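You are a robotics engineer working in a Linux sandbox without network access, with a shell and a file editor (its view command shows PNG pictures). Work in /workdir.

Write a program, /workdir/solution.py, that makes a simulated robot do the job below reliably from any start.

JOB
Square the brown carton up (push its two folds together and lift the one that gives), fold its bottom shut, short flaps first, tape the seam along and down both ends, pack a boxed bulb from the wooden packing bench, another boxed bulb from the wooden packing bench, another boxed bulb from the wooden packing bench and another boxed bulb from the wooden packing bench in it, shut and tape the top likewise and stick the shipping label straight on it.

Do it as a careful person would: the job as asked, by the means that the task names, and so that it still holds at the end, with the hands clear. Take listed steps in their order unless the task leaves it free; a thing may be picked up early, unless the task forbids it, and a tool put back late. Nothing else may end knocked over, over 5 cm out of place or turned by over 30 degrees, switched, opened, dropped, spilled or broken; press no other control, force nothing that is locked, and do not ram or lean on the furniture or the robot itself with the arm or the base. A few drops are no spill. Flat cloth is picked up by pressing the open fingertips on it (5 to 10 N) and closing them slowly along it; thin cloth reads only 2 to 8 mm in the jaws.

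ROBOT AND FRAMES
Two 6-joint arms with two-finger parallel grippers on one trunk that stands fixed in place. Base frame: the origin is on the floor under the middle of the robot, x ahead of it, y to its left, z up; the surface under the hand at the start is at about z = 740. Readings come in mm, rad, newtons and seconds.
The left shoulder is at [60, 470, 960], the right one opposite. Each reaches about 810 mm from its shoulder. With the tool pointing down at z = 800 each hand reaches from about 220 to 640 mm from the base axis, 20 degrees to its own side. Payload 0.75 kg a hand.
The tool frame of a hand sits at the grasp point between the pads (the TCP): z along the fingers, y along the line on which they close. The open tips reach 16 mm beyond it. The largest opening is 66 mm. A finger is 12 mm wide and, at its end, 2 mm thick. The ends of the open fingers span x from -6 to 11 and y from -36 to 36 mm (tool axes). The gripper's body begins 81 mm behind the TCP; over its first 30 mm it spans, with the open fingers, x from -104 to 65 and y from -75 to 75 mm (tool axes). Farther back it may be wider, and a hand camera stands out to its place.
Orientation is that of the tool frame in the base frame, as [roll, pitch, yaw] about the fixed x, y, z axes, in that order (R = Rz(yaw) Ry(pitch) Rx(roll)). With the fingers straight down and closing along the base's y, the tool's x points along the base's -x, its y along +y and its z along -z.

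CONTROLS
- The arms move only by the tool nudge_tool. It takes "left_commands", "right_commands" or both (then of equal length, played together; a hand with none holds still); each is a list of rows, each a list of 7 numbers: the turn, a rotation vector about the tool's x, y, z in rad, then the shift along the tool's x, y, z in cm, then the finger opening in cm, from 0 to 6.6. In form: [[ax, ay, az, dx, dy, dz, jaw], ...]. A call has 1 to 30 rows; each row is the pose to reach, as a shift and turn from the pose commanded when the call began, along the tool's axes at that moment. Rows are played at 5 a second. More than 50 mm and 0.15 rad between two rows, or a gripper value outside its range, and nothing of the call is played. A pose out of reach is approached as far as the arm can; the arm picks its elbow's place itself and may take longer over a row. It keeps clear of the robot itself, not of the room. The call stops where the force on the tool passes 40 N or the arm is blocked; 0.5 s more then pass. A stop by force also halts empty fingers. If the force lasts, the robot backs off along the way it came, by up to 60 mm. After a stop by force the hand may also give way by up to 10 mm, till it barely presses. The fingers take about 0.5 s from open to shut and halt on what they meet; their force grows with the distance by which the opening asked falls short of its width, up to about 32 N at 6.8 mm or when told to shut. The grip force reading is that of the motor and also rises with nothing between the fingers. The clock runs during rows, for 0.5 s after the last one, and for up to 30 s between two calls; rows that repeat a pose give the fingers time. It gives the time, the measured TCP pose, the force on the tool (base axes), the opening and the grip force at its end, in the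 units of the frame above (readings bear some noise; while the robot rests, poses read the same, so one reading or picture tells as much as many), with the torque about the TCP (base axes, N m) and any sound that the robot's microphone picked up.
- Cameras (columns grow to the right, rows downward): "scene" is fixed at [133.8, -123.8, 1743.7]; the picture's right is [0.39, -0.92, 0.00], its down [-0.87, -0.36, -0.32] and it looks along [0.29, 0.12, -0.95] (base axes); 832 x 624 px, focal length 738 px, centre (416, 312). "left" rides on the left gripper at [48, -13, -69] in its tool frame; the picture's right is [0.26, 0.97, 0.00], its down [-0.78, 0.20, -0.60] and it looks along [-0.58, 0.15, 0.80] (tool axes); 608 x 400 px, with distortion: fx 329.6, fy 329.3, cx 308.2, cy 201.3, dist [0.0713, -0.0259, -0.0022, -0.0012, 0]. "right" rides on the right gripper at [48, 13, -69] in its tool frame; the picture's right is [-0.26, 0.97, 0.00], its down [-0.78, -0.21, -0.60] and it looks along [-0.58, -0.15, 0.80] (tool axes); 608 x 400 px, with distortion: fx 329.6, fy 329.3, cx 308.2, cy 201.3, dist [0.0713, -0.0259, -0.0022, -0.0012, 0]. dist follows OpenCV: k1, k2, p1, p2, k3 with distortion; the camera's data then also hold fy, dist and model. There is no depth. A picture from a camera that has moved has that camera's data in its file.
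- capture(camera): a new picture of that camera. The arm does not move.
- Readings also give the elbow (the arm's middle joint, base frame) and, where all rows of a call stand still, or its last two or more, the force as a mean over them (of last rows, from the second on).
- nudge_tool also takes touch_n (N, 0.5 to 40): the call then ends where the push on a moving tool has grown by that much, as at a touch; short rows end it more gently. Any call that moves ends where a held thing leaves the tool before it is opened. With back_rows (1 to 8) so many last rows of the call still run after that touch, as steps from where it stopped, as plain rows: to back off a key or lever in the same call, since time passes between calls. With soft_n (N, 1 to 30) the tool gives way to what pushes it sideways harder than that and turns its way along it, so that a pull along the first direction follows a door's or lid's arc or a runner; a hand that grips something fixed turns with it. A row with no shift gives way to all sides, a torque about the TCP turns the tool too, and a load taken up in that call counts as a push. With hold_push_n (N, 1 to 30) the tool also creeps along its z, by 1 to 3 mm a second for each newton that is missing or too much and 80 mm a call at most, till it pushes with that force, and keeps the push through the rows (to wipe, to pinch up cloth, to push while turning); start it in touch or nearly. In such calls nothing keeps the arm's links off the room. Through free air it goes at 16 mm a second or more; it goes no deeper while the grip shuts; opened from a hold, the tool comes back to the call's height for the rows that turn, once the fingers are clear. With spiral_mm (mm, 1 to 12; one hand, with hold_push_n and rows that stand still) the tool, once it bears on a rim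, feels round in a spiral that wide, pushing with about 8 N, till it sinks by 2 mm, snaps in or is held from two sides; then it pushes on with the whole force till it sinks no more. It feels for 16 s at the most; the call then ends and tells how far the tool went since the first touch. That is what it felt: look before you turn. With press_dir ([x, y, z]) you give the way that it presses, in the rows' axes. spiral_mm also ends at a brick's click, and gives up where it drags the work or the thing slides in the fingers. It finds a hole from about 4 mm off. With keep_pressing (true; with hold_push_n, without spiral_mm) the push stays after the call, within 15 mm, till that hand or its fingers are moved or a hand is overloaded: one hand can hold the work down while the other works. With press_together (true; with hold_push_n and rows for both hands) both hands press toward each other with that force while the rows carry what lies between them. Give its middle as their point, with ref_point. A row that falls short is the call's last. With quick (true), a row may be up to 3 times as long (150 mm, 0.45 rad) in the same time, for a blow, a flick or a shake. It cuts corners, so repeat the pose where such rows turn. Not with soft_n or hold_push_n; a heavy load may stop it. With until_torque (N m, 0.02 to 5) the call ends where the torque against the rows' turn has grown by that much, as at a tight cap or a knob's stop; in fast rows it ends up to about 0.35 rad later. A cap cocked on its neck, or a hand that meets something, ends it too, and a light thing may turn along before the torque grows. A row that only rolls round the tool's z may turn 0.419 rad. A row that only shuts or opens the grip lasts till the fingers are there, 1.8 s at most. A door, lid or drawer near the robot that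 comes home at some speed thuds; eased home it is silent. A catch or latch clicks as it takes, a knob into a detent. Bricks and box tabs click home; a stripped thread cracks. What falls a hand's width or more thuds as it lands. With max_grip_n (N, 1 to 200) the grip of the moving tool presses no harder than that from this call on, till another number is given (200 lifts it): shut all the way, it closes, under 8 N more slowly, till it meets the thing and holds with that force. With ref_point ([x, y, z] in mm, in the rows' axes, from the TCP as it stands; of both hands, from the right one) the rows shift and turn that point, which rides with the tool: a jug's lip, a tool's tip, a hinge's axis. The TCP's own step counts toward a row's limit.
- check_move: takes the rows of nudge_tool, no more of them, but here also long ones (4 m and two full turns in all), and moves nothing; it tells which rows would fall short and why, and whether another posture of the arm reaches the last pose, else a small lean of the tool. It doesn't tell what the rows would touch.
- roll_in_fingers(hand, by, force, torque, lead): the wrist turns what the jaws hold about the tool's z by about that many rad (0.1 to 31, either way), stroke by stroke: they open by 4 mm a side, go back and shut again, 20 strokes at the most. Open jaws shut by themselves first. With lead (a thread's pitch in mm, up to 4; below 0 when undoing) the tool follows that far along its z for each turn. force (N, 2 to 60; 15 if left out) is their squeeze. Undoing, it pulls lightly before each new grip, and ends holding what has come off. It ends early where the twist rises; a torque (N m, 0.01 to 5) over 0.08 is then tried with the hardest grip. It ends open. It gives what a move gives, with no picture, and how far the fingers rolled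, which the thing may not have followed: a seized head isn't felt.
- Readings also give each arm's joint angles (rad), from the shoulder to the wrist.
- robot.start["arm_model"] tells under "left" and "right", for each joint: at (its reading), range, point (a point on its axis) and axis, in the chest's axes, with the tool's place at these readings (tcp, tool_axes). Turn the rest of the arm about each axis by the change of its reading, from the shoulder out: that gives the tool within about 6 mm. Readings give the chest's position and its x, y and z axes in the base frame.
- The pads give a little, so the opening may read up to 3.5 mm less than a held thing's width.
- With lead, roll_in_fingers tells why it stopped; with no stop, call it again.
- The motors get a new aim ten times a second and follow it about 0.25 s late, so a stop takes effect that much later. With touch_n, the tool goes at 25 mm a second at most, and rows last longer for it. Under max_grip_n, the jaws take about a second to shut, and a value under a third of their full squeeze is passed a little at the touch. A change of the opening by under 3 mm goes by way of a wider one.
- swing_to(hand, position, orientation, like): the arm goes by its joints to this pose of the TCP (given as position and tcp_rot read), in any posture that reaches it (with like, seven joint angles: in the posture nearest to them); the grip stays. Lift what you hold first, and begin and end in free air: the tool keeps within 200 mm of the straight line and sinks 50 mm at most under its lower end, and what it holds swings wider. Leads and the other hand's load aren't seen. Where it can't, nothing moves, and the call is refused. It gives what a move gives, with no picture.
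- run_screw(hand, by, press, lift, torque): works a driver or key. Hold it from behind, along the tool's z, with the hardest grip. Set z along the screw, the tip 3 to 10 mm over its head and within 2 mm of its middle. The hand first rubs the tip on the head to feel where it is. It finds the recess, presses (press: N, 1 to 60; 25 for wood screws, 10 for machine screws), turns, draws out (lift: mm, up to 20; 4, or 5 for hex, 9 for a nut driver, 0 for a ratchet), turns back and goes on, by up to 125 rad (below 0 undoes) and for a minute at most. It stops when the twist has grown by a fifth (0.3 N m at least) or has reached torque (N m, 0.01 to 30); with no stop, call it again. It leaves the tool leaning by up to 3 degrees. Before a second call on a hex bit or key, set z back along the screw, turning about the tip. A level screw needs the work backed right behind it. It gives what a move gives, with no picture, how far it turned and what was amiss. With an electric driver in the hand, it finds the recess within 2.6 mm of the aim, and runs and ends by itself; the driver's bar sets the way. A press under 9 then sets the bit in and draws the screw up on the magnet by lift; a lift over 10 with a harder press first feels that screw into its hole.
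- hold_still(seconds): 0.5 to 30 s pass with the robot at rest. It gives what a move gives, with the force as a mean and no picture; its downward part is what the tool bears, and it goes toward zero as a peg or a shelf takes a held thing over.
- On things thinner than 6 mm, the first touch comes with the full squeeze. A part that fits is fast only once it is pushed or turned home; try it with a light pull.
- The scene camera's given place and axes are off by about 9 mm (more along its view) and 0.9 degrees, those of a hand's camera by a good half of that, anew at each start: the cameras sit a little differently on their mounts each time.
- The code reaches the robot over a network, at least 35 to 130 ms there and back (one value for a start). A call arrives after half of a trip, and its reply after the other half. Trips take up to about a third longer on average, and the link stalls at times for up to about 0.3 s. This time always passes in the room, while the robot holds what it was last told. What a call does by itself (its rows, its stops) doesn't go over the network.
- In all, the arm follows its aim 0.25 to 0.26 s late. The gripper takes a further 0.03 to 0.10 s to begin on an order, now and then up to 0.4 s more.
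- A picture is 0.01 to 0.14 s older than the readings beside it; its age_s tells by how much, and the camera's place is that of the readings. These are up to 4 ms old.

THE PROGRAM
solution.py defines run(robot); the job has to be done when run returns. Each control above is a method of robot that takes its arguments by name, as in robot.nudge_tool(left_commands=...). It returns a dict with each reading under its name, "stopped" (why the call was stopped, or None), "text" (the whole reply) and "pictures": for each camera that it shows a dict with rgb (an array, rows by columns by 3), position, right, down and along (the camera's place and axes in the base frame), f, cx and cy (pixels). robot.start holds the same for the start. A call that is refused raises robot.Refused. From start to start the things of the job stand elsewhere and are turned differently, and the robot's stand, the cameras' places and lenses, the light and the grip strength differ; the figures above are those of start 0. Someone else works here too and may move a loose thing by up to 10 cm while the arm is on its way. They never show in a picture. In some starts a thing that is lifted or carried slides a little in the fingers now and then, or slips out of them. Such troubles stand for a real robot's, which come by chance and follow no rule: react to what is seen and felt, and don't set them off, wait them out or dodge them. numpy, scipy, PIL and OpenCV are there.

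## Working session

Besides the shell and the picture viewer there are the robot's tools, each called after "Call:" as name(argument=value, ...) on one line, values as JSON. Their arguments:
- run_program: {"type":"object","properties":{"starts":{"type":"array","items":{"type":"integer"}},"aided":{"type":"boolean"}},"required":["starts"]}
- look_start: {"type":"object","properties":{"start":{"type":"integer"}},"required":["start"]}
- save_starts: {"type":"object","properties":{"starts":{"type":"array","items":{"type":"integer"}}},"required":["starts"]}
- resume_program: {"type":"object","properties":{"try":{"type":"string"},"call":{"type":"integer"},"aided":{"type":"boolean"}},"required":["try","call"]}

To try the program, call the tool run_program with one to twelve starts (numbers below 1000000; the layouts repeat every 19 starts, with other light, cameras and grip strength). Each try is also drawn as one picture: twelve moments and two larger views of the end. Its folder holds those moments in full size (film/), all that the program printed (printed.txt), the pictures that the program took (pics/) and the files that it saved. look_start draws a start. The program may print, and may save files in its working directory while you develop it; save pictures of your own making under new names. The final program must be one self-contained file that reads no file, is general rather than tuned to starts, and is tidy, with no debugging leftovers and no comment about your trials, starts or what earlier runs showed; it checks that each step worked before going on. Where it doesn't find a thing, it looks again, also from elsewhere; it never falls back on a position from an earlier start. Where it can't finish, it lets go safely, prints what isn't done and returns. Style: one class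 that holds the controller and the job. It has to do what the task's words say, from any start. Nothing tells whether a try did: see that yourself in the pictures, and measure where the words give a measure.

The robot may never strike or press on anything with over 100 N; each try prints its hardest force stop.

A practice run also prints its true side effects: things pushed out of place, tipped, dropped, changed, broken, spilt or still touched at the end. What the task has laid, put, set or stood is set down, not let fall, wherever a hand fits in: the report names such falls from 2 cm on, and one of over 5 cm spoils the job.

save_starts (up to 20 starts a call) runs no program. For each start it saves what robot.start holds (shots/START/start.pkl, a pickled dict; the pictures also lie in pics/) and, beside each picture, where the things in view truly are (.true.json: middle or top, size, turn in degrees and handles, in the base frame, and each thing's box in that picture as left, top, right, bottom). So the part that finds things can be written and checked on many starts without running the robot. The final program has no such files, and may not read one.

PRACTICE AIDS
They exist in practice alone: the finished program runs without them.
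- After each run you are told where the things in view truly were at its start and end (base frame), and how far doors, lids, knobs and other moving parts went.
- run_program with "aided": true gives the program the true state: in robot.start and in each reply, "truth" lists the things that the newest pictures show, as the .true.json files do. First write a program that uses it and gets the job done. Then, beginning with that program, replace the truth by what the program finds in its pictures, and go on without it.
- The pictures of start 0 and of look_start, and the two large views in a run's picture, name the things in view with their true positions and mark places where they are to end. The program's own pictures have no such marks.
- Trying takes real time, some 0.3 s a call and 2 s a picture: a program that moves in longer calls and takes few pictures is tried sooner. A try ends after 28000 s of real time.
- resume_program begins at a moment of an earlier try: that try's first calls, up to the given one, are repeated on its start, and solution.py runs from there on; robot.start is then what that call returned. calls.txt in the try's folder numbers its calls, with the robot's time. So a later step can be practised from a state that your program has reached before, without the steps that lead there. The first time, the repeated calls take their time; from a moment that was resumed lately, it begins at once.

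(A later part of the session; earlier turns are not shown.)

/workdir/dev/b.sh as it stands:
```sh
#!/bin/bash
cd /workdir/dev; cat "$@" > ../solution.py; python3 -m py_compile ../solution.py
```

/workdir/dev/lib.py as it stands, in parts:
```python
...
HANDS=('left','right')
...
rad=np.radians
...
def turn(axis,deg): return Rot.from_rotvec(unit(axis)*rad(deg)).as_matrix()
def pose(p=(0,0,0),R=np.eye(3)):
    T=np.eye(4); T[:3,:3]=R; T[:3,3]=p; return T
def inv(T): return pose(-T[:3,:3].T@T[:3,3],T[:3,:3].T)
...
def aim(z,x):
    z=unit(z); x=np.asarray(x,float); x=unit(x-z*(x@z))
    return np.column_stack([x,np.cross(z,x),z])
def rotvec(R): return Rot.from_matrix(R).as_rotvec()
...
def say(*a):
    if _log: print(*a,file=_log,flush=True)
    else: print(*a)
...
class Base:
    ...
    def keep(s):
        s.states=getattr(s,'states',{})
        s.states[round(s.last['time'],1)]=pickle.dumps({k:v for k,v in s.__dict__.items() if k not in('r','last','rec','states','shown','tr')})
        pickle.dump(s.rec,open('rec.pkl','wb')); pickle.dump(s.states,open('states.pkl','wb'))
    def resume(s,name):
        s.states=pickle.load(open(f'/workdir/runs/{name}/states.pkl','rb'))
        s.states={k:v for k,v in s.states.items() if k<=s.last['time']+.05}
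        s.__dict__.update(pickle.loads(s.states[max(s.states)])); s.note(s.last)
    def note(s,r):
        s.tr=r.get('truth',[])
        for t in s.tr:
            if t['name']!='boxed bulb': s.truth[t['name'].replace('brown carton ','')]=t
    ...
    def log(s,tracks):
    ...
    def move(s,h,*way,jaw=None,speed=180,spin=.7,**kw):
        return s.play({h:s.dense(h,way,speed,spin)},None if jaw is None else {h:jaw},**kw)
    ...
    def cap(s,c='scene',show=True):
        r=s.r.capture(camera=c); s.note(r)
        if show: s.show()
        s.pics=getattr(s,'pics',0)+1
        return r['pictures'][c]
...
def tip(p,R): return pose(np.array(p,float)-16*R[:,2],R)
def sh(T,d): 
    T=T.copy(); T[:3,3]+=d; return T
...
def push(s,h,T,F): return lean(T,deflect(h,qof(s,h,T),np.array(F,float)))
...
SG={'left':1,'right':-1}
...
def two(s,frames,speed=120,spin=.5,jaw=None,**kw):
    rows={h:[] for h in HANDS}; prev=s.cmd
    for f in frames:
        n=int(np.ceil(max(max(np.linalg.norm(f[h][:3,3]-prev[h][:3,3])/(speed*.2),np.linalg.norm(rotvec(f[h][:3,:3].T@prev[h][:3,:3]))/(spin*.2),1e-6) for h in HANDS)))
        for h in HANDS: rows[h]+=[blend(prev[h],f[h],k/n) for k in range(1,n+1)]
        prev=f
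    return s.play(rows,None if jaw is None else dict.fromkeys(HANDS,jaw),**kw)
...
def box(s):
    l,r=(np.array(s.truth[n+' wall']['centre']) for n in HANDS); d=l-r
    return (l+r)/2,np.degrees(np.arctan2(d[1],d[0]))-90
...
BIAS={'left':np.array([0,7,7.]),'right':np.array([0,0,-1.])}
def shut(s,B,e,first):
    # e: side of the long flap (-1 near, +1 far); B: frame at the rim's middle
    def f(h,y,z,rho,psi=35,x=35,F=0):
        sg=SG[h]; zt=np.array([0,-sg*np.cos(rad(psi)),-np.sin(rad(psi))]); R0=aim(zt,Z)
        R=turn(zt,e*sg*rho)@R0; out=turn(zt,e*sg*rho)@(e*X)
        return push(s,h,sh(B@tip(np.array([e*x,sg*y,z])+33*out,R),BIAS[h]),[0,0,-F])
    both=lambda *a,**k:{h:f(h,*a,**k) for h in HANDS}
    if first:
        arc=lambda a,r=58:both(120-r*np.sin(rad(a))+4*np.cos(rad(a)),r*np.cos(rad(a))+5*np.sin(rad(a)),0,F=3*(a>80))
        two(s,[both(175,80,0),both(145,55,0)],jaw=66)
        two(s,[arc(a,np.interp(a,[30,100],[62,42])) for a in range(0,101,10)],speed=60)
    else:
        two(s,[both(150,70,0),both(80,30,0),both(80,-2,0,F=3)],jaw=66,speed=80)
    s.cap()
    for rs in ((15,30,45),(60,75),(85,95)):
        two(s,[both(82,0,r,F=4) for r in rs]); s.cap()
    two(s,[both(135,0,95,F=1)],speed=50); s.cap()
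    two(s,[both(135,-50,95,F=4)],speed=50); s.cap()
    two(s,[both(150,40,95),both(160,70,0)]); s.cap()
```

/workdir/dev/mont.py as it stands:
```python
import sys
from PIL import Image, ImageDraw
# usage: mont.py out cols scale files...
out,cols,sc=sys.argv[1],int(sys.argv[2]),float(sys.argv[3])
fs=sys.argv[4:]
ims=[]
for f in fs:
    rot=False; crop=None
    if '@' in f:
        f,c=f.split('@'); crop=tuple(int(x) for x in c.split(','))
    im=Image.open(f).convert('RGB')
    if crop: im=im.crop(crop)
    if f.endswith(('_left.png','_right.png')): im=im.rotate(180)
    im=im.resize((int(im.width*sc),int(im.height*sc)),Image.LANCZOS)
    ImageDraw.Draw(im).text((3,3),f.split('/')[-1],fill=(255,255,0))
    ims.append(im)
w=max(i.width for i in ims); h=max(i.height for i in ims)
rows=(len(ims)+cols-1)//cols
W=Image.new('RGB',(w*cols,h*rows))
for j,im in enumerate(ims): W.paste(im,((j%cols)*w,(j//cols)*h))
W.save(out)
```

Call:
resume_program(try="028_start10", call=98, aided=true)

```text
start 10: the program ran to its end; ended at 177 s after 12 calls; force stops 1, the hardest at 40 N; side effects: bulb carton left bottom is still touched; bulb carton front bottom is still touched; picture: runs/031_start10/film.png
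truly, at the start (base frame, mm): brown carton middle [390.0, -40.0, 742.0], turned -90.0 degrees; boxed bulb middle [467.0, 173.0, 764.0], turned 148.0 degrees; brown carton inside top [340.0, -40.0, 823.0], turned -90.0 degrees; boxed bulb middle [309.0, 265.0, 764.0], turned -4.0 degrees; boxed bulb middle [435.0, 264.0, 764.0], turned 5.0 degrees; boxed bulb middle [303.0, 170.0, 764.0], turned 3.0 degrees; shipping label middle [575.0, 215.0, 815.0], turned -90.0 degrees; brown carton left bottom flap middle [298.0, 0.0, 748.0], turned to 0.0 degrees (shut 90.0, open 0.0); brown carton front bottom flap middle [294.0, -40.0, 742.0], turned to 0.0 degrees (shut 90.0, open 0.0); label feeder middle [601.0, 215.0, 777.0], turned -90.0 degrees; brown carton left wall middle [390.0, 0.0, 748.0], turned to 2.0 degrees (shut 90.0, open 0.0); brown carton back bottom flap middle [294.0, -200.0, 751.0], turned to 0.0 degrees (shut 90.0, open 0.0); brown carton back wall middle [390.0, -200.0, 751.0], turned to 178.0 degrees (shut 90.0, open 0.0); brown carton left top flap middle [482.0, 0.0, 748.0], turned to 0.0 degrees (shut 90.0, open 0.0); brown carton front top flap middle [486.0, -40.0, 742.0], turned to 0.0 degrees (shut 90.0, open 0.0); brown carton back top flap middle [486.0, -200.0, 751.0], turned to 0.0 degrees (shut 90.0, open 0.0)
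truly, at the end (base frame, mm): brown carton middle [336.0, 0.0, 876.0], turned -79.0 degrees; boxed bulb middle [275.0, 376.0, 764.0], turned 88.0 degrees; brown carton inside top [416.0, 16.0, 926.0], turned -79.0 degrees; boxed bulb middle [420.0, 376.0, 764.0], turned 89.0 degrees; boxed bulb middle [491.0, 377.0, 764.0], turned -94.0 degrees; boxed bulb middle [348.0, 374.0, 764.0], turned 89.0 degrees; shipping label middle [575.0, 215.0, 815.0], turned -90.0 degrees; brown carton left bottom flap middle [400.0, 92.0, 922.0], turned to 98.6 degrees (shut 90.0, open 0.0); brown carton front bottom flap middle [353.0, 4.0, 969.0], turned to 25.4 degrees (shut 90.0, open 0.0); brown carton right wall middle [440.0, -107.0, 876.0], turned to 87.6 degrees (shut 90.0, open 0.0); brown carton left wall middle [394.0, 132.0, 876.0], turned to 87.6 degrees (shut 90.0, open 0.0); brown carton right bottom flap middle [434.0, -68.0, 936.0], turned to 79.1 degrees (shut 90.0, open 0.0); brown carton back bottom flap middle [499.0, 25.0, 972.0], turned to -1.3 degrees (shut 90.0, open 0.0); brown carton left top flap middle [394.0, 131.0, 784.0], turned to 1.0 degrees (shut 90.0, open 0.0); brown carton front top flap middle [334.0, 0.0, 780.0], turned to -1.9 degrees (shut 90.0, open 0.0); brown carton back wall middle [498.0, 25.0, 876.0], turned to 92.4 degrees (shut 90.0, open 0.0)
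truly, parts that move: brown carton left bottom flap turns from 90 (shut) to 0 (open) degrees: 0 at the start, 0 to 104.9 on the way, 98.6 at the end; brown carton front bottom flap turns from 90 (shut) to 0 (open) degrees: 0 at the start, -1.5 to 43.2 on the way, 25.4 at the end; brown carton left wall turns from 90 (shut) to 0 (open) degrees: 2 at the start, 2 to 87.6 on the way, 87.6 at the end; brown carton back bottom flap turns from 90 (shut) to 0 (open) degrees: 0 at the start, -1.5 to 0 on the way, -1.3 at the end; brown carton back wall turns from 90 (shut) to 0 (open) degrees: 178 at the start, 92.4 to 178 on the way, 92.4 at the end; brown carton left top flap turns from 90 (shut) to 0 (open) degrees: 0 at the start, 0 to 1.1 on the way, 1 at the end; brown carton front top flap turns from 90 (shut) to 0 (open) degrees: 0 at the start, -2.1 to 1.3 on the way, -1.9 at the end; brown carton back top flap turns from 90 (shut) to 0 (open) degrees: 0 at the start, 0 to 0 on the way, 0 at the end
ABORT
```

```bash
cd /workdir; cat $(ls -d runs/* | tail -1)/log.txt | cut -c1-200
```

```text
== -1 [376.5 -14.5 876. ] 2.591866705235006
t163.1 l p[297 152 997] e[-5 4 -2] F[-0 0 -0] j65.6
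t163.1 r p[316 -179 995] e[1 -3 4] F[1 0 1] j65.6
   T: bbf=0 carton[295, -12, 876] y-87 t90 fbf=1 label[575, 215, 815] y-90 t0 lbf=0 ltf=1 lw=86 rbf=0 rtf=0
t166.3 l p[300 79 943] e[-4 -3 6] F[-1 1 6] j65.6
t166.3 r p[312 -108 941] e[1 3 12] F[0 0 6] j65.6
   T: bbf=-2 carton[297, -16, 876] y-87 t90 fbf=-2 ftf=1 lbf=94 lw=88 rbf=86
   T: lbf=95
t169.1 l p[309 72 960] e[-4 -1 4] F[0 -3 6] j64.9
t169.1 r p[318 -101 953] e[-3 -0 5] F[-1 -0 4] j65.6
   T: carton[295, -16, 876] y-87 t90 fbf=8 lbf=100 rbf=96
t171.1 l p[327 71 967] e[-1 1 4] F[0 0 6] j64.9
t171.1 r p[327 -94 960] e[-8 1 5] F[-4 -4 5] j64.9
   T: bbf=-1 carton[301, -14, 876] y-86 t90 fbf=27 lbf=102
   T: lbf=101
t172.7 l p[335 69 966] e[-5 -0 2] F[-2 -0 5] j64.9
t172.7 r p[338 -91 961] e[-8 3 5] F[-4 1 2] j65.3
   T: carton[304, -14, 876] y-86 t90 fbf=43 lbf=105
t174.7 l p[332 115 973] e[-6 -6 3] F[0 -4 7] j64.9
t174.7 r p[350 -145 958] e[-0 1 -4] F[3 2 -1] j65.6
   T: carton[323, 6, 881] y-80 t90 fbf=30 lbf=100 rbf=81
   T: carton[323, 7, 881] y-80 t90
t176.9 l p[343 112 972] e[0 0 0] F[-2 0 4] j62.6
t176.9 r p[347 -147 914] e[0 0 0] F[-0 0 -1] j65.6
   T: carton[336, 0, 876] y-79 t90 fbf=26 ftf=-2 lbf=99 rbf=79
   STOP stopped in row 6 (left hand): the force on the tool passed its limit at 40 N (th
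```

```bash
cd /workdir/dev; python3 - <<'E'
s=open('lib.py').read()
s=s[:s.index("def shut(")]
s+='''def shut(s,B):
    def f(h,x,y,z,rho=0,psi=35,F=0,e=-1):
        sg=SG[h]; zt=np.array([0,-sg*np.cos(rad(psi)),-np.sin(rad(psi))]); Q=turn(zt,e*sg*rho)
        return push(s,h,sh(B@tip(np.array([x,sg*y,z])+33*Q@(e*X),Q@aim(zt,Z)),BIAS[h]),[0,0,-F])
    both=lambda *a,**k:{h:f(h,*a,**k) for h in HANDS}
    arc=lambda a,r:both(-35,120-r*np.sin(rad(a))+4*np.cos(rad(a)),r*np.cos(rad(a))+5*np.sin(rad(a)),F=4*(a>80))
    two(s,[both(-35,175,80),both(-35,145,55)],jaw=66)
    two(s,[arc(a,np.interp(a,[30,100],[62,44])) for a in range(0,101,10)],speed=60); s.cap()
    s.move('left',*[f('left',-35,78,-2,r,F=4) for r in (20,40,60,80,98)]); s.cap()
    s.move('right',f('right',-35,85,8),f('right',-35,150,50),f('right',-35,140,90,psi=45),f('right',-38,55,80,psi=45),speed=100); s.cap()
    s.move('right',f('right',-38,55,38,psi=45,F=5),speed=40); s.cap()
    s.move('left',f('left',-25,85,5,70),f('left',-25,150,45,70),speed=60); s.cap()
    s.move('right',f('right',-38,55,6,psi=45,F=10),speed=40); s.cap()
    arc=lambda a,r:f('left',80-r*np.sin(rad(a))+3*np.cos(rad(a)),60,4+r*np.cos(rad(a))+2*np.sin(rad(a)),psi=45,F=10*(a>85))
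    s.move('left',f('left',60,170,110,psi=45),f('left',105,60,110,psi=45),f('left',105,60,62,psi=45))
    for rng in (range(0,41,10),range(50,91,10)):
        s.move('left',*[arc(a,np.interp(a,[30,90],[60,47])) for a in rng],speed=50); s.cap()
    s.move('right',f('right',-38,70,50,psi=45),f('right',-38,200,80,psi=45)); s.cap()
'''
open('lib.py','w').write(s)
E
cat > e8.py <<'E'
def go(robot):
    s=Base(robot); s.resume('028_start10')
    c,yaw=box(s); say('==',c,yaw); B=pose(c+[0,0,52],turn(Z,yaw))
    shut(s,B)
E
./b.sh lib.py e8.py
```

```text
(no output)
```

Call:
resume_program(try="028_start10", call=98, aided=true)

```text
start 10: the program ran to its end; ended at 192 s after 20 calls; force stops 0; side effects: bulb carton left bottom is still touched; bulb carton front bottom is still touched; picture: runs/032_start10/film.png
truly, at the start (base frame, mm): brown carton middle [390.0, -40.0, 742.0], turned -90.0 degrees; boxed bulb middle [467.0, 173.0, 764.0], turned 148.0 degrees; brown carton inside top [340.0, -40.0, 823.0], turned -90.0 degrees; boxed bulb middle [309.0, 265.0, 764.0], turned -4.0 degrees; boxed bulb middle [435.0, 264.0, 764.0], turned 5.0 degrees; boxed bulb middle [303.0, 170.0, 764.0], turned 3.0 degrees; shipping label middle [575.0, 215.0, 815.0], turned -90.0 degrees; brown carton left bottom flap middle [298.0, 0.0, 748.0], turned to 0.0 degrees (shut 90.0, open 0.0); brown carton front bottom flap middle [294.0, -40.0, 742.0], turned to 0.0 degrees (shut 90.0, open 0.0); label feeder middle [601.0, 215.0, 777.0], turned -90.0 degrees; brown carton left wall middle [390.0, 0.0, 748.0], turned to 2.0 degrees (shut 90.0, open 0.0); brown carton back bottom flap middle [294.0, -200.0, 751.0], turned to 0.0 degrees (shut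 90.0, open 0.0); brown carton back wall middle [390.0, -200.0, 751.0], turned to 178.0 degrees (shut 90.0, open 0.0); brown carton left top flap middle [482.0, 0.0, 748.0], turned to 0.0 degrees (shut 90.0, open 0.0); brown carton front top flap middle [486.0, -40.0, 742.0], turned to 0.0 degrees (shut 90.0, open 0.0); brown carton back top flap middle [486.0, -200.0, 751.0], turned to 0.0 degrees (shut 90.0, open 0.0)
truly, at the end (base frame, mm): brown carton middle [327.0, -7.0, 876.0], turned -70.0 degrees; boxed bulb middle [275.0, 376.0, 764.0], turned 88.0 degrees; brown carton inside top [403.0, 21.0, 926.0], turned -70.0 degrees; boxed bulb middle [420.0, 376.0, 764.0], turned 89.0 degrees; boxed bulb middle [491.0, 377.0, 764.0], turned -94.0 degrees; boxed bulb middle [348.0, 374.0, 764.0], turned 89.0 degrees; shipping label middle [575.0, 215.0, 815.0], turned -90.0 degrees; brown carton left bottom flap middle [375.0, 95.0, 933.0], turned to 83.2 degrees (shut 90.0, open 0.0); brown carton front bottom flap middle [331.0, -6.0, 972.0], turned to 6.1 degrees (shut 90.0, open 0.0); brown carton left wall middle [362.0, 133.0, 876.0], turned to 88.1 degrees (shut 90.0, open 0.0); brown carton back bottom flap middle [483.0, 45.0, 973.0], turned to -1.3 degrees (shut 90.0, open 0.0); brown carton back wall middle [482.0, 45.0, 876.0], turned to 91.9 degrees (shut 90.0, open 0.0); brown carton right bottom flap middle [437.0, -65.0, 954.0], turned to 51.4 degrees (shut 90.0, open 0.0); brown carton left top flap middle [362.0, 132.0, 784.0], turned to 1.0 degrees (shut 90.0, open 0.0); brown carton front top flap middle [327.0, -7.0, 780.0], turned to 0.3 degrees (shut 90.0, open 0.0); brown carton right wall middle [447.0, -95.0, 876.0], turned to 88.1 degrees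 (shut 90.0, open 0.0)
truly, parts that move: brown carton left bottom flap turns from 90 (shut) to 0 (open) degrees: 0 at the start, 0 to 104.1 on the way, 83.2 at the end; brown carton front bottom flap turns from 90 (shut) to 0 (open) degrees: 0 at the start, -1.5 to 22.5 on the way, 6.1 at the end; brown carton left wall turns from 90 (shut) to 0 (open) degrees: 2 at the start, 2 to 88.1 on the way, 88.1 at the end; brown carton back bottom flap turns from 90 (shut) to 0 (open) degrees: 0 at the start, -1.4 to 0 on the way, -1.3 at the end; brown carton back wall turns from 90 (shut) to 0 (open) degrees: 178 at the start, 91.9 to 178 on the way, 91.9 at the end; brown carton left top flap turns from 90 (shut) to 0 (open) degrees: 0 at the start, 0 to 1.1 on the way, 1 at the end; brown carton front top flap turns from 90 (shut) to 0 (open) degrees: 0 at the start, -2.6 to 1.5 on the way, 0.3 at the end; brown carton back top flap turns from 90 (shut) to 0 (open) degrees: 0 at the start, 0 to 0 on the way, 0 at the end
```

```bash
cd /workdir; cat $(ls -d runs/* | tail -1)/log.txt | cut -c1-200; tail -1 $(ls -d runs/* | tail -1)/calls.txt
```

```text
== [376.5 -14.5 876. ] 2.591866705235006
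t163.1 l p[297 152 998] e[-5 4 -2] F[-1 0 -0] j65.6
t163.1 r p[316 -179 995] e[0 -3 4] F[1 0 1] j65.6
   T: bbf=0 carton[295, -12, 876] y-87 t90 fbf=1 label[575, 215, 815] y-90 t0 lbf=0 ltf=1 lw=86 rbf=0 rtf=0
t166.3 l p[299 78 941] e[-4 -3 6] F[-1 1 6] j65.6
t166.3 r p[312 -106 939] e[0 3 12] F[0 0 6] j65.6
   T: bbf=-1 carton[297, -16, 876] y-88 t90 fbf=-2 ftf=2 lbf=98 lw=88 rbf=88
   T: rbf=89
t170.2 l p[326 60 965] e[-16 -6 4] F[-5 4 10] j64.9
   T: carton[318, -20, 876] y-82 t90 fbf=22 ftf=-3 lbf=104 rbf=90
t173.6 r p[305 -88 1020] e[-3 -4 1] F[-1 -2 0] j65.6
   T: carton[322, -21, 877] y-80 t90 ftf=-1 rbf=77
   T: carton[323, -21, 877] y-80 t90
t175.9 r p[307 -87 976] e[0 -0 8] F[-1 0 2] j65.3
   T: carton[326, -20, 876] y-79 t90 lw=87
t178.9 l p[329 137 1006] e[-4 1 -9] F[2 -2 -1] j65.6
   T: carton[341, 0, 876] y-81 t90 fbf=8 ftf=-2 lbf=88 lw=88 rbf=58
t180.7 r p[304 -90 936] e[-0 -0 7] F[1 -1 2] j65.6
   T: carton[344, -2, 876] y-80 t90 ftf=-1
t184.5 l p[438 68 1010] e[-7 1 1] F[1 -1 1] j65.6
t187.4 l p[383 67 983] e[-3 3 -13] F[5 -2 1] j65.6
   T: carton[332, -5, 876] y-73 t90 fbf=7 ftf=0 lbf=87 rbf=54
t189.8 l p[371 68 960] e[2 -2 26] F[-2 11 30] j65.6
   T: carton[327, -7, 876] y-70 t90 fbf=6 lbf=83 rbf=51
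t191.8 r p[317 -229 1016] e[2 0 -2] F[3 1 -0] j65.6
118 191.9 s capture
```

```bash
cd /workdir/dev; python3 - <<'E'
s=open('lib.py').read()
s=s[:s.index("def shut(")]
s+='''def rows(s,frames,**kw):
    # frames: list of ({hand:T},jaw); one row each
    args={}
    for h in frames[0][0]:
        I=inv(s.cmd[h]); args[h+'_commands']=[[float(v) for v in (*rotvec((I@f[h])[:3,:3]),*((I@f[h])[:3,3]/10),j/10)] for f,j in frames]
        s.cmd[h]=frames[-1][0][h]; s.jaw[h]=frames[-1][1]
    s.last=s.r.nudge_tool(**args,**kw); s.note(s.last); s.log(frames[0][0]); s.keep()
    if s.last['stopped']: raise Abort
def shut(s,B):
    def f(h,x,y,z,rho=0,psi=25,F=0,e=-1,j=66):
        sg=SG[h]; zt=np.array([0,-sg*np.cos(rad(psi)),-np.sin(rad(psi))]); Q=turn(zt,e*sg*rho)
        return push(s,h,sh(B@tip(np.array([x,sg*y,z])+j/2*Q@(e*X),Q@aim(zt,Z)),BIAS[h]),[0,0,-F])
    both=lambda *a,**k:{h:f(h,*a,**k) for h in HANDS}
    arc=lambda a,r:both(-33,120-r*np.sin(rad(a))+4*np.cos(rad(a)),r*np.cos(rad(a))+3*np.sin(rad(a)),F=np.interp(a,[60,110],[0,7]))
    two(s,[both(-33,175,80),both(-33,145,55)],jaw=66)
    two(s,[arc(a,np.interp(a,[30,110],[62,38])) for a in range(0,111,10)],speed=60); s.cap()
    tw=lambda r,j=66,F=7:both(-33,85,-2-10*(1-np.sin(rad(r))),r,F=F,j=j)
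    two(s,[tw(r) for r in (20,40,60,80,92)]); s.cap()
    for js in ((60,54,48,42),(36,30),(24,)):
        rows(s,[(tw(92,j),j) for j in np.repeat(js,2)],max_grip_n=10)
    s.r.hold_still(seconds=10)
    rows(s,[(tw(92,j),j) for j in np.repeat((32,40,48,56,66),2)],max_grip_n=200); s.cap()
    two(s,[both(-25,88,5,92),both(-25,150,35,92),both(-25,170,70,0)],speed=80); s.cap()
    s.move('right',f('right',-48,140,90,psi=45),f('right',-48,45,80,psi=45),speed=100)
    s.move('right',f('right',-48,45,40,psi=45),f('right',-38,45,6,psi=45,F=12),speed=40); s.cap()
    arc=lambda a,r:f('left',80-r*np.sin(rad(a))+3*np.cos(rad(a)),60,4+r*np.cos(rad(a))+2*np.sin(rad(a)),psi=45,F=10*(a>85))
    s.move('left',f('left',60,170,110,psi=45),f('left',105,60,110,psi=45),f('left',105,60,62,psi=45))
    for rng in (range(0,41,10),range(50,91,10)):
        s.move('left',*[arc(a,np.interp(a,[30,90],[60,47])) for a in rng],speed=50); s.cap()
    s.move('right',f('right',-38,70,50,psi=45),f('right',-38,200,80,psi=45)); s.cap()
'''
open('lib.py','w').write(s)
E
./b.sh lib.py e8.py
```

```text
(no output)
```

Call:
resume_program(try="028_start10", call=98, aided=true)

```text
start 10: the program ran to its end; ended at 210 s after 23 calls; force stops 0; side effects: bulb carton left bottom is still touched; bulb carton back bottom is still touched; picture: runs/033_start10/film.png
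truly, at the start (base frame, mm): brown carton middle [390.0, -40.0, 742.0], turned -90.0 degrees; boxed bulb middle [467.0, 173.0, 764.0], turned 148.0 degrees; brown carton inside top [340.0, -40.0, 823.0], turned -90.0 degrees; boxed bulb middle [309.0, 265.0, 764.0], turned -4.0 degrees; boxed bulb middle [435.0, 264.0, 764.0], turned 5.0 degrees; boxed bulb middle [303.0, 170.0, 764.0], turned 3.0 degrees; shipping label middle [575.0, 215.0, 815.0], turned -90.0 degrees; brown carton left bottom flap middle [298.0, 0.0, 748.0], turned to 0.0 degrees (shut 90.0, open 0.0); brown carton front bottom flap middle [294.0, -40.0, 742.0], turned to 0.0 degrees (shut 90.0, open 0.0); label feeder middle [601.0, 215.0, 777.0], turned -90.0 degrees; brown carton left wall middle [390.0, 0.0, 748.0], turned to 2.0 degrees (shut 90.0, open 0.0); brown carton back bottom flap middle [294.0, -200.0, 751.0], turned to 0.0 degrees (shut 90.0, open 0.0); brown carton back wall middle [390.0, -200.0, 751.0], turned to 178.0 degrees (shut 90.0, open 0.0); brown carton left top flap middle [482.0, 0.0, 748.0], turned to 0.0 degrees (shut 90.0, open 0.0); brown carton front top flap middle [486.0, -40.0, 742.0], turned to 0.0 degrees (shut 90.0, open 0.0); brown carton back top flap middle [486.0, -200.0, 751.0], turned to 0.0 degrees (shut 90.0, open 0.0)
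truly, at the end (base frame, mm): brown carton middle [265.0, -9.0, 873.0], turned -84.0 degrees; boxed bulb middle [275.0, 376.0, 764.0], turned 88.0 degrees; brown carton inside top [346.0, -1.0, 924.0], turned -84.0 degrees; boxed bulb middle [420.0, 376.0, 764.0], turned 89.0 degrees; boxed bulb middle [491.0, 377.0, 764.0], turned -94.0 degrees; boxed bulb middle [348.0, 374.0, 764.0], turned 89.0 degrees; shipping label middle [575.0, 215.0, 815.0], turned -90.0 degrees; brown carton left bottom flap middle [337.0, 78.0, 927.0], turned to 88.8 degrees (shut 90.0, open 0.0); brown carton back bottom flap middle [424.0, 3.0, 972.0], turned to 4.8 degrees (shut 90.0, open 0.0); brown carton left wall middle [335.0, 118.0, 875.0], turned to 88.5 degrees (shut 90.0, open 0.0); brown carton back wall middle [428.0, 3.0, 876.0], turned to 91.5 degrees (shut 90.0, open 0.0); brown carton front bottom flap middle [295.0, -6.0, 955.0], turned to 50.6 degrees (shut 90.0, open 0.0); brown carton right bottom flap middle [355.0, -84.0, 929.0], turned to 86.0 degrees (shut 90.0, open 0.0); brown carton left top flap middle [337.0, 118.0, 782.0], turned to 1.0 degrees (shut 90.0, open 0.0); brown carton right wall middle [359.0, -124.0, 875.0], turned to 88.5 degrees (shut 90.0, open 0.0); brown carton back top flap middle [435.0, 4.0, 780.0], turned to -7.6 degrees (shut 90.0, open 0.0)
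truly, parts that move: brown carton left bottom flap turns from 90 (shut) to 0 (open) degrees: 0 at the start, 0 to 99.8 on the way, 88.8 at the end; brown carton front bottom flap turns from 90 (shut) to 0 (open) degrees: 0 at the start, -1.5 to 90.3 on the way, 50.6 at the end; brown carton left wall turns from 90 (shut) to 0 (open) degrees: 2 at the start, 2 to 88.5 on the way, 88.5 at the end; brown carton back bottom flap turns from 90 (shut) to 0 (open) degrees: 0 at the start, -1.4 to 9.9 on the way, 4.8 at the end; brown carton back wall turns from 90 (shut) to 0 (open) degrees: 178 at the start, 91.5 to 178 on the way, 91.5 at the end; brown carton left top flap turns from 90 (shut) to 0 (open) degrees: 0 at the start, 0 to 1.1 on the way, 1 at the end; brown carton front top flap turns from 90 (shut) to 0 (open) degrees: 0 at the start, -1.1 to 12.1 on the way, 12.1 at the end; brown carton back top flap turns from 90 (shut) to 0 (open) degrees: 0 at the start, -7.6 to 0 on the way, -7.6 at the end
```

```bash
cd /workdir; cat $(ls -d runs/* | tail -1)/log.txt | cut -c1-200; tail -1 $(ls -d runs/* | tail -1)/calls.txt
```

```text
== [376.5 -14.5 876. ] 2.591866705235006
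t162.7 l p[297 152 994] e[-7 3 -3] F[-1 1 -0] j65.6
t162.7 r p[318 -179 993] e[0 -2 4] F[1 0 0] j65.6
   T: bbf=0 carton[295, -12, 876] y-87 t90 fbf=1 label[575, 215, 815] y-90 t0 lbf=0 ltf=1 lw=86 rbf=0 rtf=0
t165.9 l p[303 83 936] e[-1 -7 17] F[0 -3 14] j66.0
t165.9 r p[313 -112 930] e[1 7 18] F[-1 1 14] j65.3
   T: bbf=-1 carton[298, -18, 876] y-87 t90 fbf=-2 ftf=0 lbf=100 lw=88 rbf=95
t170.6 l p[335 75 972] e[-4 -5 15] F[1 -3 13] j63.2
t170.6 r p[342 -100 963] e[-4 5 14] F[-1 2 10] j63.2
   T: carton[281, -19, 875] y-87 t90 fbf=47 lbf=94 rbf=90
t173.0 l p[337 80 961] e[-1 -5 15] F[2 -5 12] j40.1
t173.0 r p[346 -104 955] e[0 6 16] F[2 4 9] j41.8
   T: carton[282, -19, 875] y-87 t90 fbf=62 rbf=88
t174.4 l p[336 82 956] e[-1 -6 15] F[1 -3 13] j28.9
t174.4 r p[346 -106 949] e[1 7 16] F[1 4 8] j29.9
   T: carton[281, -19, 875] y-87 t89 fbf=70
t175.5 l p[336 84 953] e[-1 -5 15] F[1 -2 13] j21.8
t175.5 r p[345 -107 945] e[-0 7 15] F[3 4 8] j22.4
   T: fbf=75 rbf=89
t188.8 l p[334 75 971] e[-5 -5 14] F[-1 -2 14] j62.2
t188.8 r p[343 -100 963] e[-3 5 14] F[-0 4 11] j62.9
   T: carton[279, -19, 875] y-87 t89 fbf=49 rbf=90
t194.4 l p[308 174 1006] e[-2 -1 -6] F[2 -1 -1] j65.6
t194.4 r p[328 -202 1002] e[1 -1 -2] F[3 1 -1] j66.0
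   T: carton[288, 2, 876] y-91 t90 fbf=41 lbf=89 rbf=84
t196.8 r p[294 -79 1019] e[-4 -4 1] F[-2 -2 -1] j66.0
t199.8 r p[303 -74 944] e[-0 7 19] F[-0 0 12] j66.0
   T: carton[303, -2, 876] y-88 t90 fbf=90 ftf=-1 lbf=90 rbf=90
t202.4 l p[442 68 1008] e[-3 1 -1] F[1 0 2] j65.6
t205.3 l p[400 75 993] e[15 11 -3] F[8 -3 4] j66.0
   T: bbf=10 carton[278, -3, 875] y-86 t89 ftf=12
t207.7 l p[394 83 952] e[25 13 19] F[7 1 16] j66.0
   T: bbf=5 carton[267, -5, 872] y-85 t89
t209.7 r p[316 -227 1016] e[1 2 -2] F[3 2 -0] j66.0
   T: btf=-8 carton[265, -9, 873] y-84 t89 fbf=51 lbf=89 rbf=86
121 209.8 s capture
```

```bash
cd /workdir/dev; python3 - <<'E'
s=open('lib.py').read()
s=s[:s.index("def shut(")]
s+='''def shut(s):
    def look():
        s.cap(); c,yaw=box(s); say('==',c,yaw); return pose(c+[0,0,52],turn(Z,yaw))
    def f(h,x,y,z,rho=0,psi=25,F=0,e=-1,j=66):
        sg=SG[h]; zt=np.array([0,-sg*np.cos(rad(psi)),-np.sin(rad(psi))]); Q=turn(zt,e*sg*rho)
        return push(s,h,sh(B@tip(np.array([x,sg*y,z])+j/2*Q@(e*X),Q@aim(zt,Z)),BIAS[h]),[0,0,-F])
    both=lambda *a,**k:{h:f(h,*a,**k) for h in HANDS}
    for e in (-1,1):
        B=look()
        if e<0:
            arc=lambda a,r:both(-33,120-r*np.sin(rad(a))+4*np.cos(rad(a)),r*np.cos(rad(a))+3*np.sin(rad(a)),F=np.interp(a,[60,110],[0,4]))
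            two(s,[both(-33,175,80),both(-33,145,55)],jaw=66)
            two(s,[arc(a,np.interp(a,[30,110],[62,38])) for a in range(0,111,10)],speed=60)
        else:
            two(s,[both(33,170,60,e=e),both(33,85,30,e=e),both(33,85,-12,e=e,F=4)],jaw=66,speed=80)
        tw=lambda r,j=66,F=4:both(33*e,85,-2-10*(1-np.sin(rad(r))),r,F=F,j=j,e=e)
        two(s,[tw(r) for r in (20,40,60,80,92)])
        rows(s,[(tw(92,j),j) for j in np.repeat((60,54,48,42,36,30,24),2)],max_grip_n=10)
        s.r.hold_still(seconds=5)
        rows(s,[(tw(92,j),j) for j in np.repeat((32,40,48,56,66),2)],max_grip_n=200)
        two(s,[both(25*e,88,22,92,e=e),both(25*e,150,45,92,e=e),both(25*e,170,70,0,e=e)],speed=80)
    B=look()
    s.move('right',f('right',46,140,90,psi=45,e=1),f('right',46,50,80,psi=45,e=1),speed=100)
    s.move('right',f('right',46,50,40,psi=45,e=1),f('right',40,50,6,psi=45,F=8,e=1),speed=40)
    B=look()
    s.move('left',f('left',-46,140,90,psi=45,e=1),f('left',-46,60,80,psi=45,e=1),speed=100)
    s.move('left',f('left',-46,60,40,psi=45,e=1),f('left',-34,60,6,psi=45,F=12,e=1),speed=40)
    s.move('right',f('right',40,70,50,psi=45,e=1),f('right',0,200,80,psi=45)); look()
'''
open('lib.py','w').write(s)
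E
cat > e8.py <<'E'
def go(robot):
    s=Base(robot); s.resume('028_start10')
    shut(s)
E
./b.sh lib.py e8.py
```

```text
(no output)
```

Call:
resume_program(try="028_start10", call=98, aided=true)

```text
start 10: the program ran to its end; ended at 228 s after 23 calls; force stops 0; side effects: bulb carton front bottom is still touched; picture: runs/034_start10/film.png
truly, at the start (base frame, mm): brown carton middle [390.0, -40.0, 742.0], turned -90.0 degrees; boxed bulb middle [467.0, 173.0, 764.0], turned 148.0 degrees; brown carton inside top [340.0, -40.0, 823.0], turned -90.0 degrees; boxed bulb middle [309.0, 265.0, 764.0], turned -4.0 degrees; boxed bulb middle [435.0, 264.0, 764.0], turned 5.0 degrees; boxed bulb middle [303.0, 170.0, 764.0], turned 3.0 degrees; shipping label middle [575.0, 215.0, 815.0], turned -90.0 degrees; brown carton left bottom flap middle [298.0, 0.0, 748.0], turned to 0.0 degrees (shut 90.0, open 0.0); brown carton front bottom flap middle [294.0, -40.0, 742.0], turned to 0.0 degrees (shut 90.0, open 0.0); label feeder middle [601.0, 215.0, 777.0], turned -90.0 degrees; brown carton left wall middle [390.0, 0.0, 748.0], turned to 2.0 degrees (shut 90.0, open 0.0); brown carton back bottom flap middle [294.0, -200.0, 751.0], turned to 0.0 degrees (shut 90.0, open 0.0); brown carton back wall middle [390.0, -200.0, 751.0], turned to 178.0 degrees (shut 90.0, open 0.0); brown carton left top flap middle [482.0, 0.0, 748.0], turned to 0.0 degrees (shut 90.0, open 0.0); brown carton front top flap middle [486.0, -40.0, 742.0], turned to 0.0 degrees (shut 90.0, open 0.0); brown carton back top flap middle [486.0, -200.0, 751.0], turned to 0.0 degrees (shut 90.0, open 0.0)
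truly, at the end (base frame, mm): brown carton middle [319.0, -15.0, 876.0], turned -88.0 degrees; boxed bulb middle [275.0, 376.0, 764.0], turned 88.0 degrees; brown carton inside top [401.0, -13.0, 926.0], turned -88.0 degrees; boxed bulb middle [420.0, 376.0, 764.0], turned 89.0 degrees; boxed bulb middle [491.0, 377.0, 764.0], turned -94.0 degrees; boxed bulb middle [348.0, 374.0, 764.0], turned 89.0 degrees; shipping label middle [575.0, 215.0, 815.0], turned -90.0 degrees; brown carton left bottom flap middle [399.0, 69.0, 928.0], turned to 89.7 degrees (shut 90.0, open 0.0); brown carton front bottom flap middle [360.0, -14.0, 932.0], turned to 90.0 degrees (shut 90.0, open 0.0); brown carton left wall middle [397.0, 109.0, 876.0], turned to 90.2 degrees (shut 90.0, open 0.0); brown carton back bottom flap middle [469.0, -10.0, 970.0], turned to 20.0 degrees (shut 90.0, open 0.0); brown carton back wall middle [483.0, -10.0, 876.0], turned to 89.8 degrees (shut 90.0, open 0.0); brown carton right bottom flap middle [403.0, -93.0, 928.0], turned to 89.7 degrees (shut 90.0, open 0.0); brown carton left top flap middle [397.0, 109.0, 784.0], turned to 1.0 degrees (shut 90.0, open 0.0); brown carton right wall middle [405.0, -134.0, 876.0], turned to 90.2 degrees (shut 90.0, open 0.0); brown carton front top flap middle [316.0, -15.0, 780.0], turned to -3.9 degrees (shut 90.0, open 0.0)
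truly, parts that move: brown carton left bottom flap turns from 90 (shut) to 0 (open) degrees: 0 at the start, 0 to 99.2 on the way, 89.7 at the end; brown carton front bottom flap turns from 90 (shut) to 0 (open) degrees: 0 at the start, -1.5 to 90 on the way, 90 at the end; brown carton left wall turns from 90 (shut) to 0 (open) degrees: 2 at the start, 2 to 90.2 on the way, 90.2 at the end; brown carton back bottom flap turns from 90 (shut) to 0 (open) degrees: 0 at the start, -1.4 to 33.3 on the way, 20 at the end; brown carton back wall turns from 90 (shut) to 0 (open) degrees: 178 at the start, 89.8 to 178 on the way, 89.8 at the end; brown carton left top flap turns from 90 (shut) to 0 (open) degrees: 0 at the start, 0 to 1.1 on the way, 1 at the end; brown carton front top flap turns from 90 (shut) to 0 (open) degrees: 0 at the start, -3.9 to 0.7 on the way, -3.9 at the end; brown carton back top flap turns from 90 (shut) to 0 (open) degrees: 0 at the start, 0 to 12.8 on the way, 12.8 at the end
```

```bash
cd /workdir; cat $(ls -d runs/* | tail -1)/log.txt | cut -c1-200; tail -1 $(ls -d runs/* | tail -1)/calls.txt; grep -n -A8 "def gun_frame" runs/013_start10/solution.py
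```

```text
   T: bbf=0 carton[295, -12, 876] y-87 t90 fbf=1 label[575, 215, 815] y-90 t0 lbf=0 ltf=1 lw=86 rbf=0 rtf=0
== [376.5 -14.5 876. ] 2.591866705235006
t162.8 l p[297 151 994] e[-7 2 -3] F[-1 1 -0] j65.6
t162.8 r p[318 -179 993] e[1 -2 4] F[1 0 1] j65.6
t166.1 l p[302 83 937] e[-3 -6 12] F[0 -3 10] j66.0
t166.1 r p[314 -112 931] e[1 5 14] F[-0 2 9] j65.6
   T: bbf=-1 carton[298, -18, 876] y-87 t90 fbf=-2 ftf=1 lbf=99 lw=88 rbf=95
t170.7 l p[338 76 973] e[-2 -2 11] F[1 -2 11] j63.9
t170.7 r p[343 -101 964] e[-4 3 10] F[0 2 5] j64.3
   T: carton[288, -18, 876] y-87 t90 fbf=44 lbf=94 rbf=90
t174.1 l p[336 83 954] e[-2 -5 10] F[2 -2 10] j22.8
t174.1 r p[347 -108 947] e[1 4 12] F[2 3 7] j23.5
   T: carton[285, -18, 875] y-88 t90 fbf=73 rbf=88
t182.5 l p[334 74 972] e[-6 -4 10] F[-1 -2 11] j63.2
t182.5 r p[345 -101 964] e[-2 2 10] F[0 3 7] j64.3
   T: carton[283, -18, 875] y-88 t90 fbf=46 rbf=89
t188.1 l p[307 173 1006] e[-3 -1 -6] F[4 -2 -2] j66.0
t188.1 r p[327 -202 1001] e[-0 -0 -3] F[2 1 -1] j66.0
   T: carton[294, -8, 876] y-90 t90 fbf=39 lbf=88 rbf=83
== [376.5 -11.  876. ] 0.23481745379363872
t192.7 l p[444 98 943] e[4 -0 22] F[-1 4 18] j66.0
t192.7 r p[446 -112 932] e[5 0 18] F[-0 -4 11] j66.0
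   T: carton[298, -8, 876] y-90 t90 fbf=38 lbf=98 rbf=94
t197.2 l p[414 86 973] e[8 3 12] F[4 -2 12] j63.2
t197.2 r p[404 -94 964] e[-3 4 10] F[-2 -2 10] j64.3
   T: bbf=18 carton[311, -9, 876] y-89 t90 lbf=94 rbf=89
t200.6 l p[409 92 955] e[2 -1 12] F[1 1 10] j21.4
t200.6 r p[403 -100 946] e[-4 7 11] F[-1 3 4] j22.8
   T: carton[305, -12, 876] y-88 t90 rbf=90
t208.9 l p[407 82 973] e[0 -1 12] F[0 1 14] j62.9
t208.9 r p[403 -94 964] e[-4 5 11] F[1 4 9] j63.2
t214.6 l p[429 180 1008] e[-5 -0 -3] F[-2 1 1] j66.0
t214.6 r p[432 -197 1004] e[-4 -2 0] F[-3 0 0] j66.0
   T: carton[300, -12, 876] y-88 t90 lbf=87 lw=89 rbf=85
== [382. -11. 876.] 1.877877447285357
t217.0 r p[460 -73 1021] e[-3 -3 2] F[-3 -2 -1] j66.0
   T: btf=2
t220.0 r p[460 -76 946] e[6 -1 19] F[0 0 11] j65.6
   T: bbf=26 btf=6 carton[308, -14, 879] y-88 t91 fbf=37 lbf=86 lw=90
   T: bbf=27 carton[309, -14, 879] y-88 t91 rbf=86
== [391. -12. 878.] 1.877877447285357
t222.6 l p[371 70 1023] e[-5 4 -5] F[-1 3 -0] j66.0
   T: carton[309, -15, 879] y-88 t91
t226.1 l p[373 63 954] e[-9 -10 23] F[-6 4 20] j66.0
   T: bbf=33 btf=13 carton[317, -15, 876] y-88 t91 fbf=90 lbf=90 rbf=90
t228.1 r p[366 -226 1018] e[1 -1 -2] F[3 1 -1] j66.0
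   T: bbf=20 carton[319, -15, 876] y-88 t90 ftf=-4
== [401.  -12.5 876. ] 1.8855997707796917
121 228.3 s capture
134:def gun_frame(t):
135-    R=turn(Z,t['yaw']); return pose(np.array(t['centre'])+R@[142,-51,0],R)
136-def run(robot):
137-    s=Base(robot)
138-    s.both([tip([300,60,900],DOWN)],[pose([330,-470,950],DOWN)],jaw={'left':60,'right':50})
139-    s.cap('right')
140-    G=gun_frame(s.truth['red tape gun'])
141-    H=pose([-200,34,0],DOWN)
142-    s.G0=G; s.H=H
```

```bash
cd /workdir; ls runs/034_start10/film; python3 dev/mont.py /tmp/m.png 3 1.0 $(for i in 02 03 06 07 08 09; do echo $(ls runs/034_start10/film/${i}_*)@150,100,570,420; done); python3 -c "
from PIL import Image; print(Image.open('runs/034_start10/film/00_161s.png').size)"
```

```text
00_160s.png
01_161s.png
02_161s.png
03_171s.png
04_180s.png
05_188s.png
06_201s.png
07_215s.png
08_215s.png
09_220s.png
10_228s.png
11_228s.pngTraceback (most recent call last):
  File "<string>", line 2, in <module>
    from PIL import Image; print(Image.open('runs/034_start10/film/00_161s.png').size)
                                 ~~~~~~~~~~^^^^^^^^^^^^^^^^^^^^^^^^^^^^^^^^^^^^^
    fp = builtins.open(filename, "rb")
FileNotFoundError: [Errno 2] No such file or directory: 'runs/034_start10/film/00_161s.png'
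```

View /tmp/m.png

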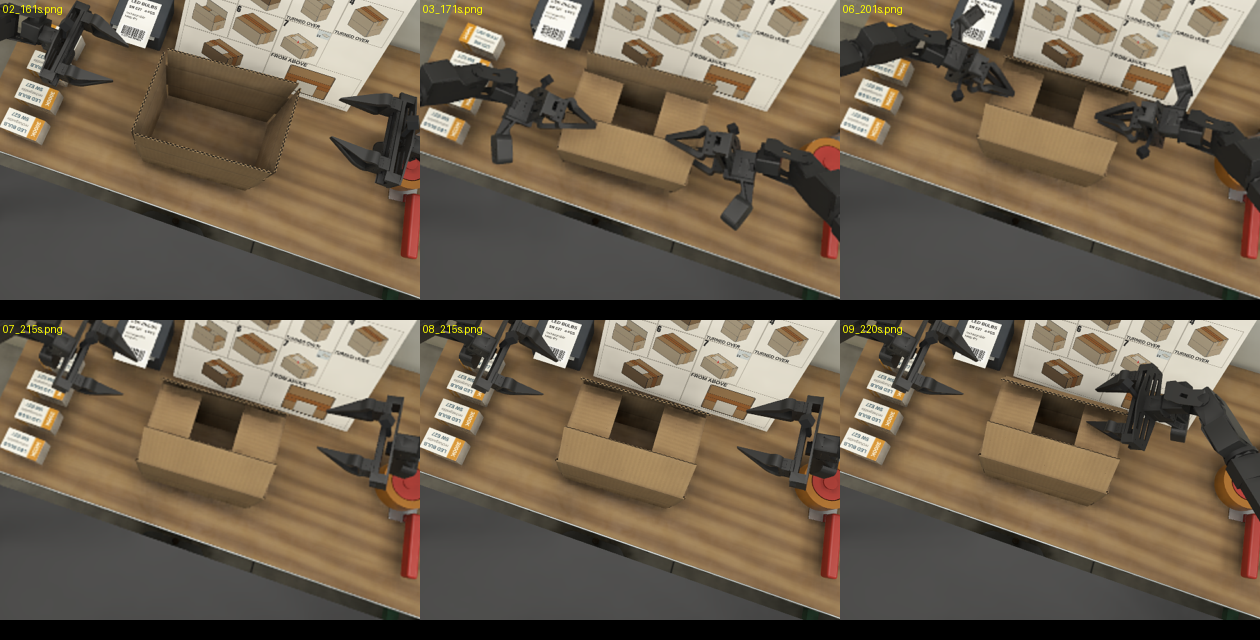

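```bash
cd /workdir/dev; python3 - <<'E'
s=open('lib.py').read()
s=s.replace("both(-33,120-r","both(-52,120-r").replace("both(-33,175,80),both(-33,145,55)","both(-52,175,80),both(-52,145,55)")
s=s.replace("both(33,170,60,e=e),both(33,85,30,e=e),both(33,85,-12,e=e,F=4)","both(52,170,60,e=e),both(52,82,30,e=e),both(52,82,-8,e=e,F=4)")
s=s.replace("both(33*e,85,-2-10*","both((52-r/5)*e,82,-2-8*")
s=s.replace("""        two(s,[tw(r) for r in (20,40,60,80,92)])
        rows(s,[(tw(92,j),j) for j in np.repeat((60,54,48,42,36,30,24),2)],max_grip_n=10)
""","""        two(s,[tw(r) for r in (25,50)])
        rows(s,[(tw(r,j),j) for r,j in zip(np.linspace(54,92,10),np.repeat((62,58,54,50,46),2))],max_grip_n=10)
        rows(s,[(tw(92,j),j) for j in np.repeat((40,34,28,22),2)])
""")
s=s.replace("np.repeat((32,40,48,56,66),2)","np.repeat((30,38,46,54),2)").replace("both(25*e,88,22,92,e=e),both(25*e,150,45,92,e=e),both(25*e,170,70,0,e=e)","both(25*e,88,20,92,e=e,j=54),both(25*e,150,45,92,e=e,j=54),both(25*e,170,70,0,e=e)")
s=s.replace("f('right',46,50,80,psi=45,e=1),speed=100)","f('right',46,50,80,psi=45,e=1),speed=100,jaw=66)").replace("f('left',-46,60,80,psi=45,e=1),speed=100)","f('left',-46,60,80,psi=45,e=1),speed=100,jaw=66)")
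open('lib.py','w').write(s)
E
./b.sh lib.py e8.py
```

```text
(no output)
```

Call:
resume_program(try="028_start10", call=98, aided=true)

```text
start 10: the program ran to its end; ended at 228 s after 25 calls; force stops 0; side effects: bulb carton is still touched; bulb carton left bottom is still touched; picture: runs/035_start10/film.png
truly, at the start (base frame, mm): brown carton middle [390.0, -40.0, 742.0], turned -90.0 degrees; boxed bulb middle [467.0, 173.0, 764.0], turned 148.0 degrees; brown carton inside top [340.0, -40.0, 823.0], turned -90.0 degrees; boxed bulb middle [309.0, 265.0, 764.0], turned -4.0 degrees; boxed bulb middle [435.0, 264.0, 764.0], turned 5.0 degrees; boxed bulb middle [303.0, 170.0, 764.0], turned 3.0 degrees; shipping label middle [575.0, 215.0, 815.0], turned -90.0 degrees; brown carton left bottom flap middle [298.0, 0.0, 748.0], turned to 0.0 degrees (shut 90.0, open 0.0); brown carton front bottom flap middle [294.0, -40.0, 742.0], turned to 0.0 degrees (shut 90.0, open 0.0); label feeder middle [601.0, 215.0, 777.0], turned -90.0 degrees; brown carton left wall middle [390.0, 0.0, 748.0], turned to 2.0 degrees (shut 90.0, open 0.0); brown carton back bottom flap middle [294.0, -200.0, 751.0], turned to 0.0 degrees (shut 90.0, open 0.0); brown carton back wall middle [390.0, -200.0, 751.0], turned to 178.0 degrees (shut 90.0, open 0.0); brown carton left top flap middle [482.0, 0.0, 748.0], turned to 0.0 degrees (shut 90.0, open 0.0); brown carton front top flap middle [486.0, -40.0, 742.0], turned to 0.0 degrees (shut 90.0, open 0.0); brown carton back top flap middle [486.0, -200.0, 751.0], turned to 0.0 degrees (shut 90.0, open 0.0)
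truly, at the end (base frame, mm): brown carton middle [269.0, -52.0, 876.0], turned -108.0 degrees; boxed bulb middle [275.0, 376.0, 764.0], turned 88.0 degrees; brown carton inside top [346.0, -78.0, 926.0], turned -108.0 degrees; boxed bulb middle [420.0, 376.0, 764.0], turned 89.0 degrees; boxed bulb middle [491.0, 377.0, 764.0], turned -94.0 degrees; boxed bulb middle [348.0, 374.0, 764.0], turned 89.0 degrees; shipping label middle [575.0, 215.0, 815.0], turned -90.0 degrees; brown carton left bottom flap middle [373.0, 2.0, 914.0], turned to 111.2 degrees (shut 90.0, open 0.0); brown carton left wall middle [385.0, 38.0, 876.0], turned to 90.3 degrees (shut 90.0, open 0.0); brown carton front bottom flap middle [289.0, -59.0, 967.0], turned to 31.4 degrees (shut 90.0, open 0.0); brown carton back bottom flap middle [400.0, -95.0, 964.0], turned to 38.8 degrees (shut 90.0, open 0.0); brown carton right bottom flap middle [321.0, -155.0, 931.0], turned to 85.6 degrees (shut 90.0, open 0.0); brown carton left top flap middle [385.0, 37.0, 784.0], turned to 1.0 degrees (shut 90.0, open 0.0); brown carton right wall middle [308.0, -193.0, 876.0], turned to 90.3 degrees (shut 90.0, open 0.0); brown carton back wall middle [424.0, -103.0, 876.0], turned to 89.7 degrees (shut 90.0, open 0.0); brown carton front top flap middle [268.0, -52.0, 780.0], turned to -0.6 degrees (shut 90.0, open 0.0)
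truly, parts that move: brown carton left bottom flap turns from 90 (shut) to 0 (open) degrees: 0 at the start, 0 to 111.2 on the way, 111.2 at the end; brown carton front bottom flap turns from 90 (shut) to 0 (open) degrees: 0 at the start, -1.5 to 58 on the way, 31.4 at the end; brown carton left wall turns from 90 (shut) to 0 (open) degrees: 2 at the start, 2 to 90.4 on the way, 90.3 at the end; brown carton back bottom flap turns from 90 (shut) to 0 (open) degrees: 0 at the start, -1.3 to 70.6 on the way, 38.8 at the end; brown carton back wall turns from 90 (shut) to 0 (open) degrees: 178 at the start, 89.6 to 178 on the way, 89.7 at the end; brown carton left top flap turns from 90 (shut) to 0 (open) degrees: 0 at the start, 0 to 1.1 on the way, 1 at the end; brown carton front top flap turns from 90 (shut) to 0 (open) degrees: 0 at the start, -0.6 to 0.1 on the way, -0.6 at the end; brown carton back top flap turns from 90 (shut) to 0 (open) degrees: 0 at the start, -2.4 to 4.5 on the way, 4.5 at the end
```

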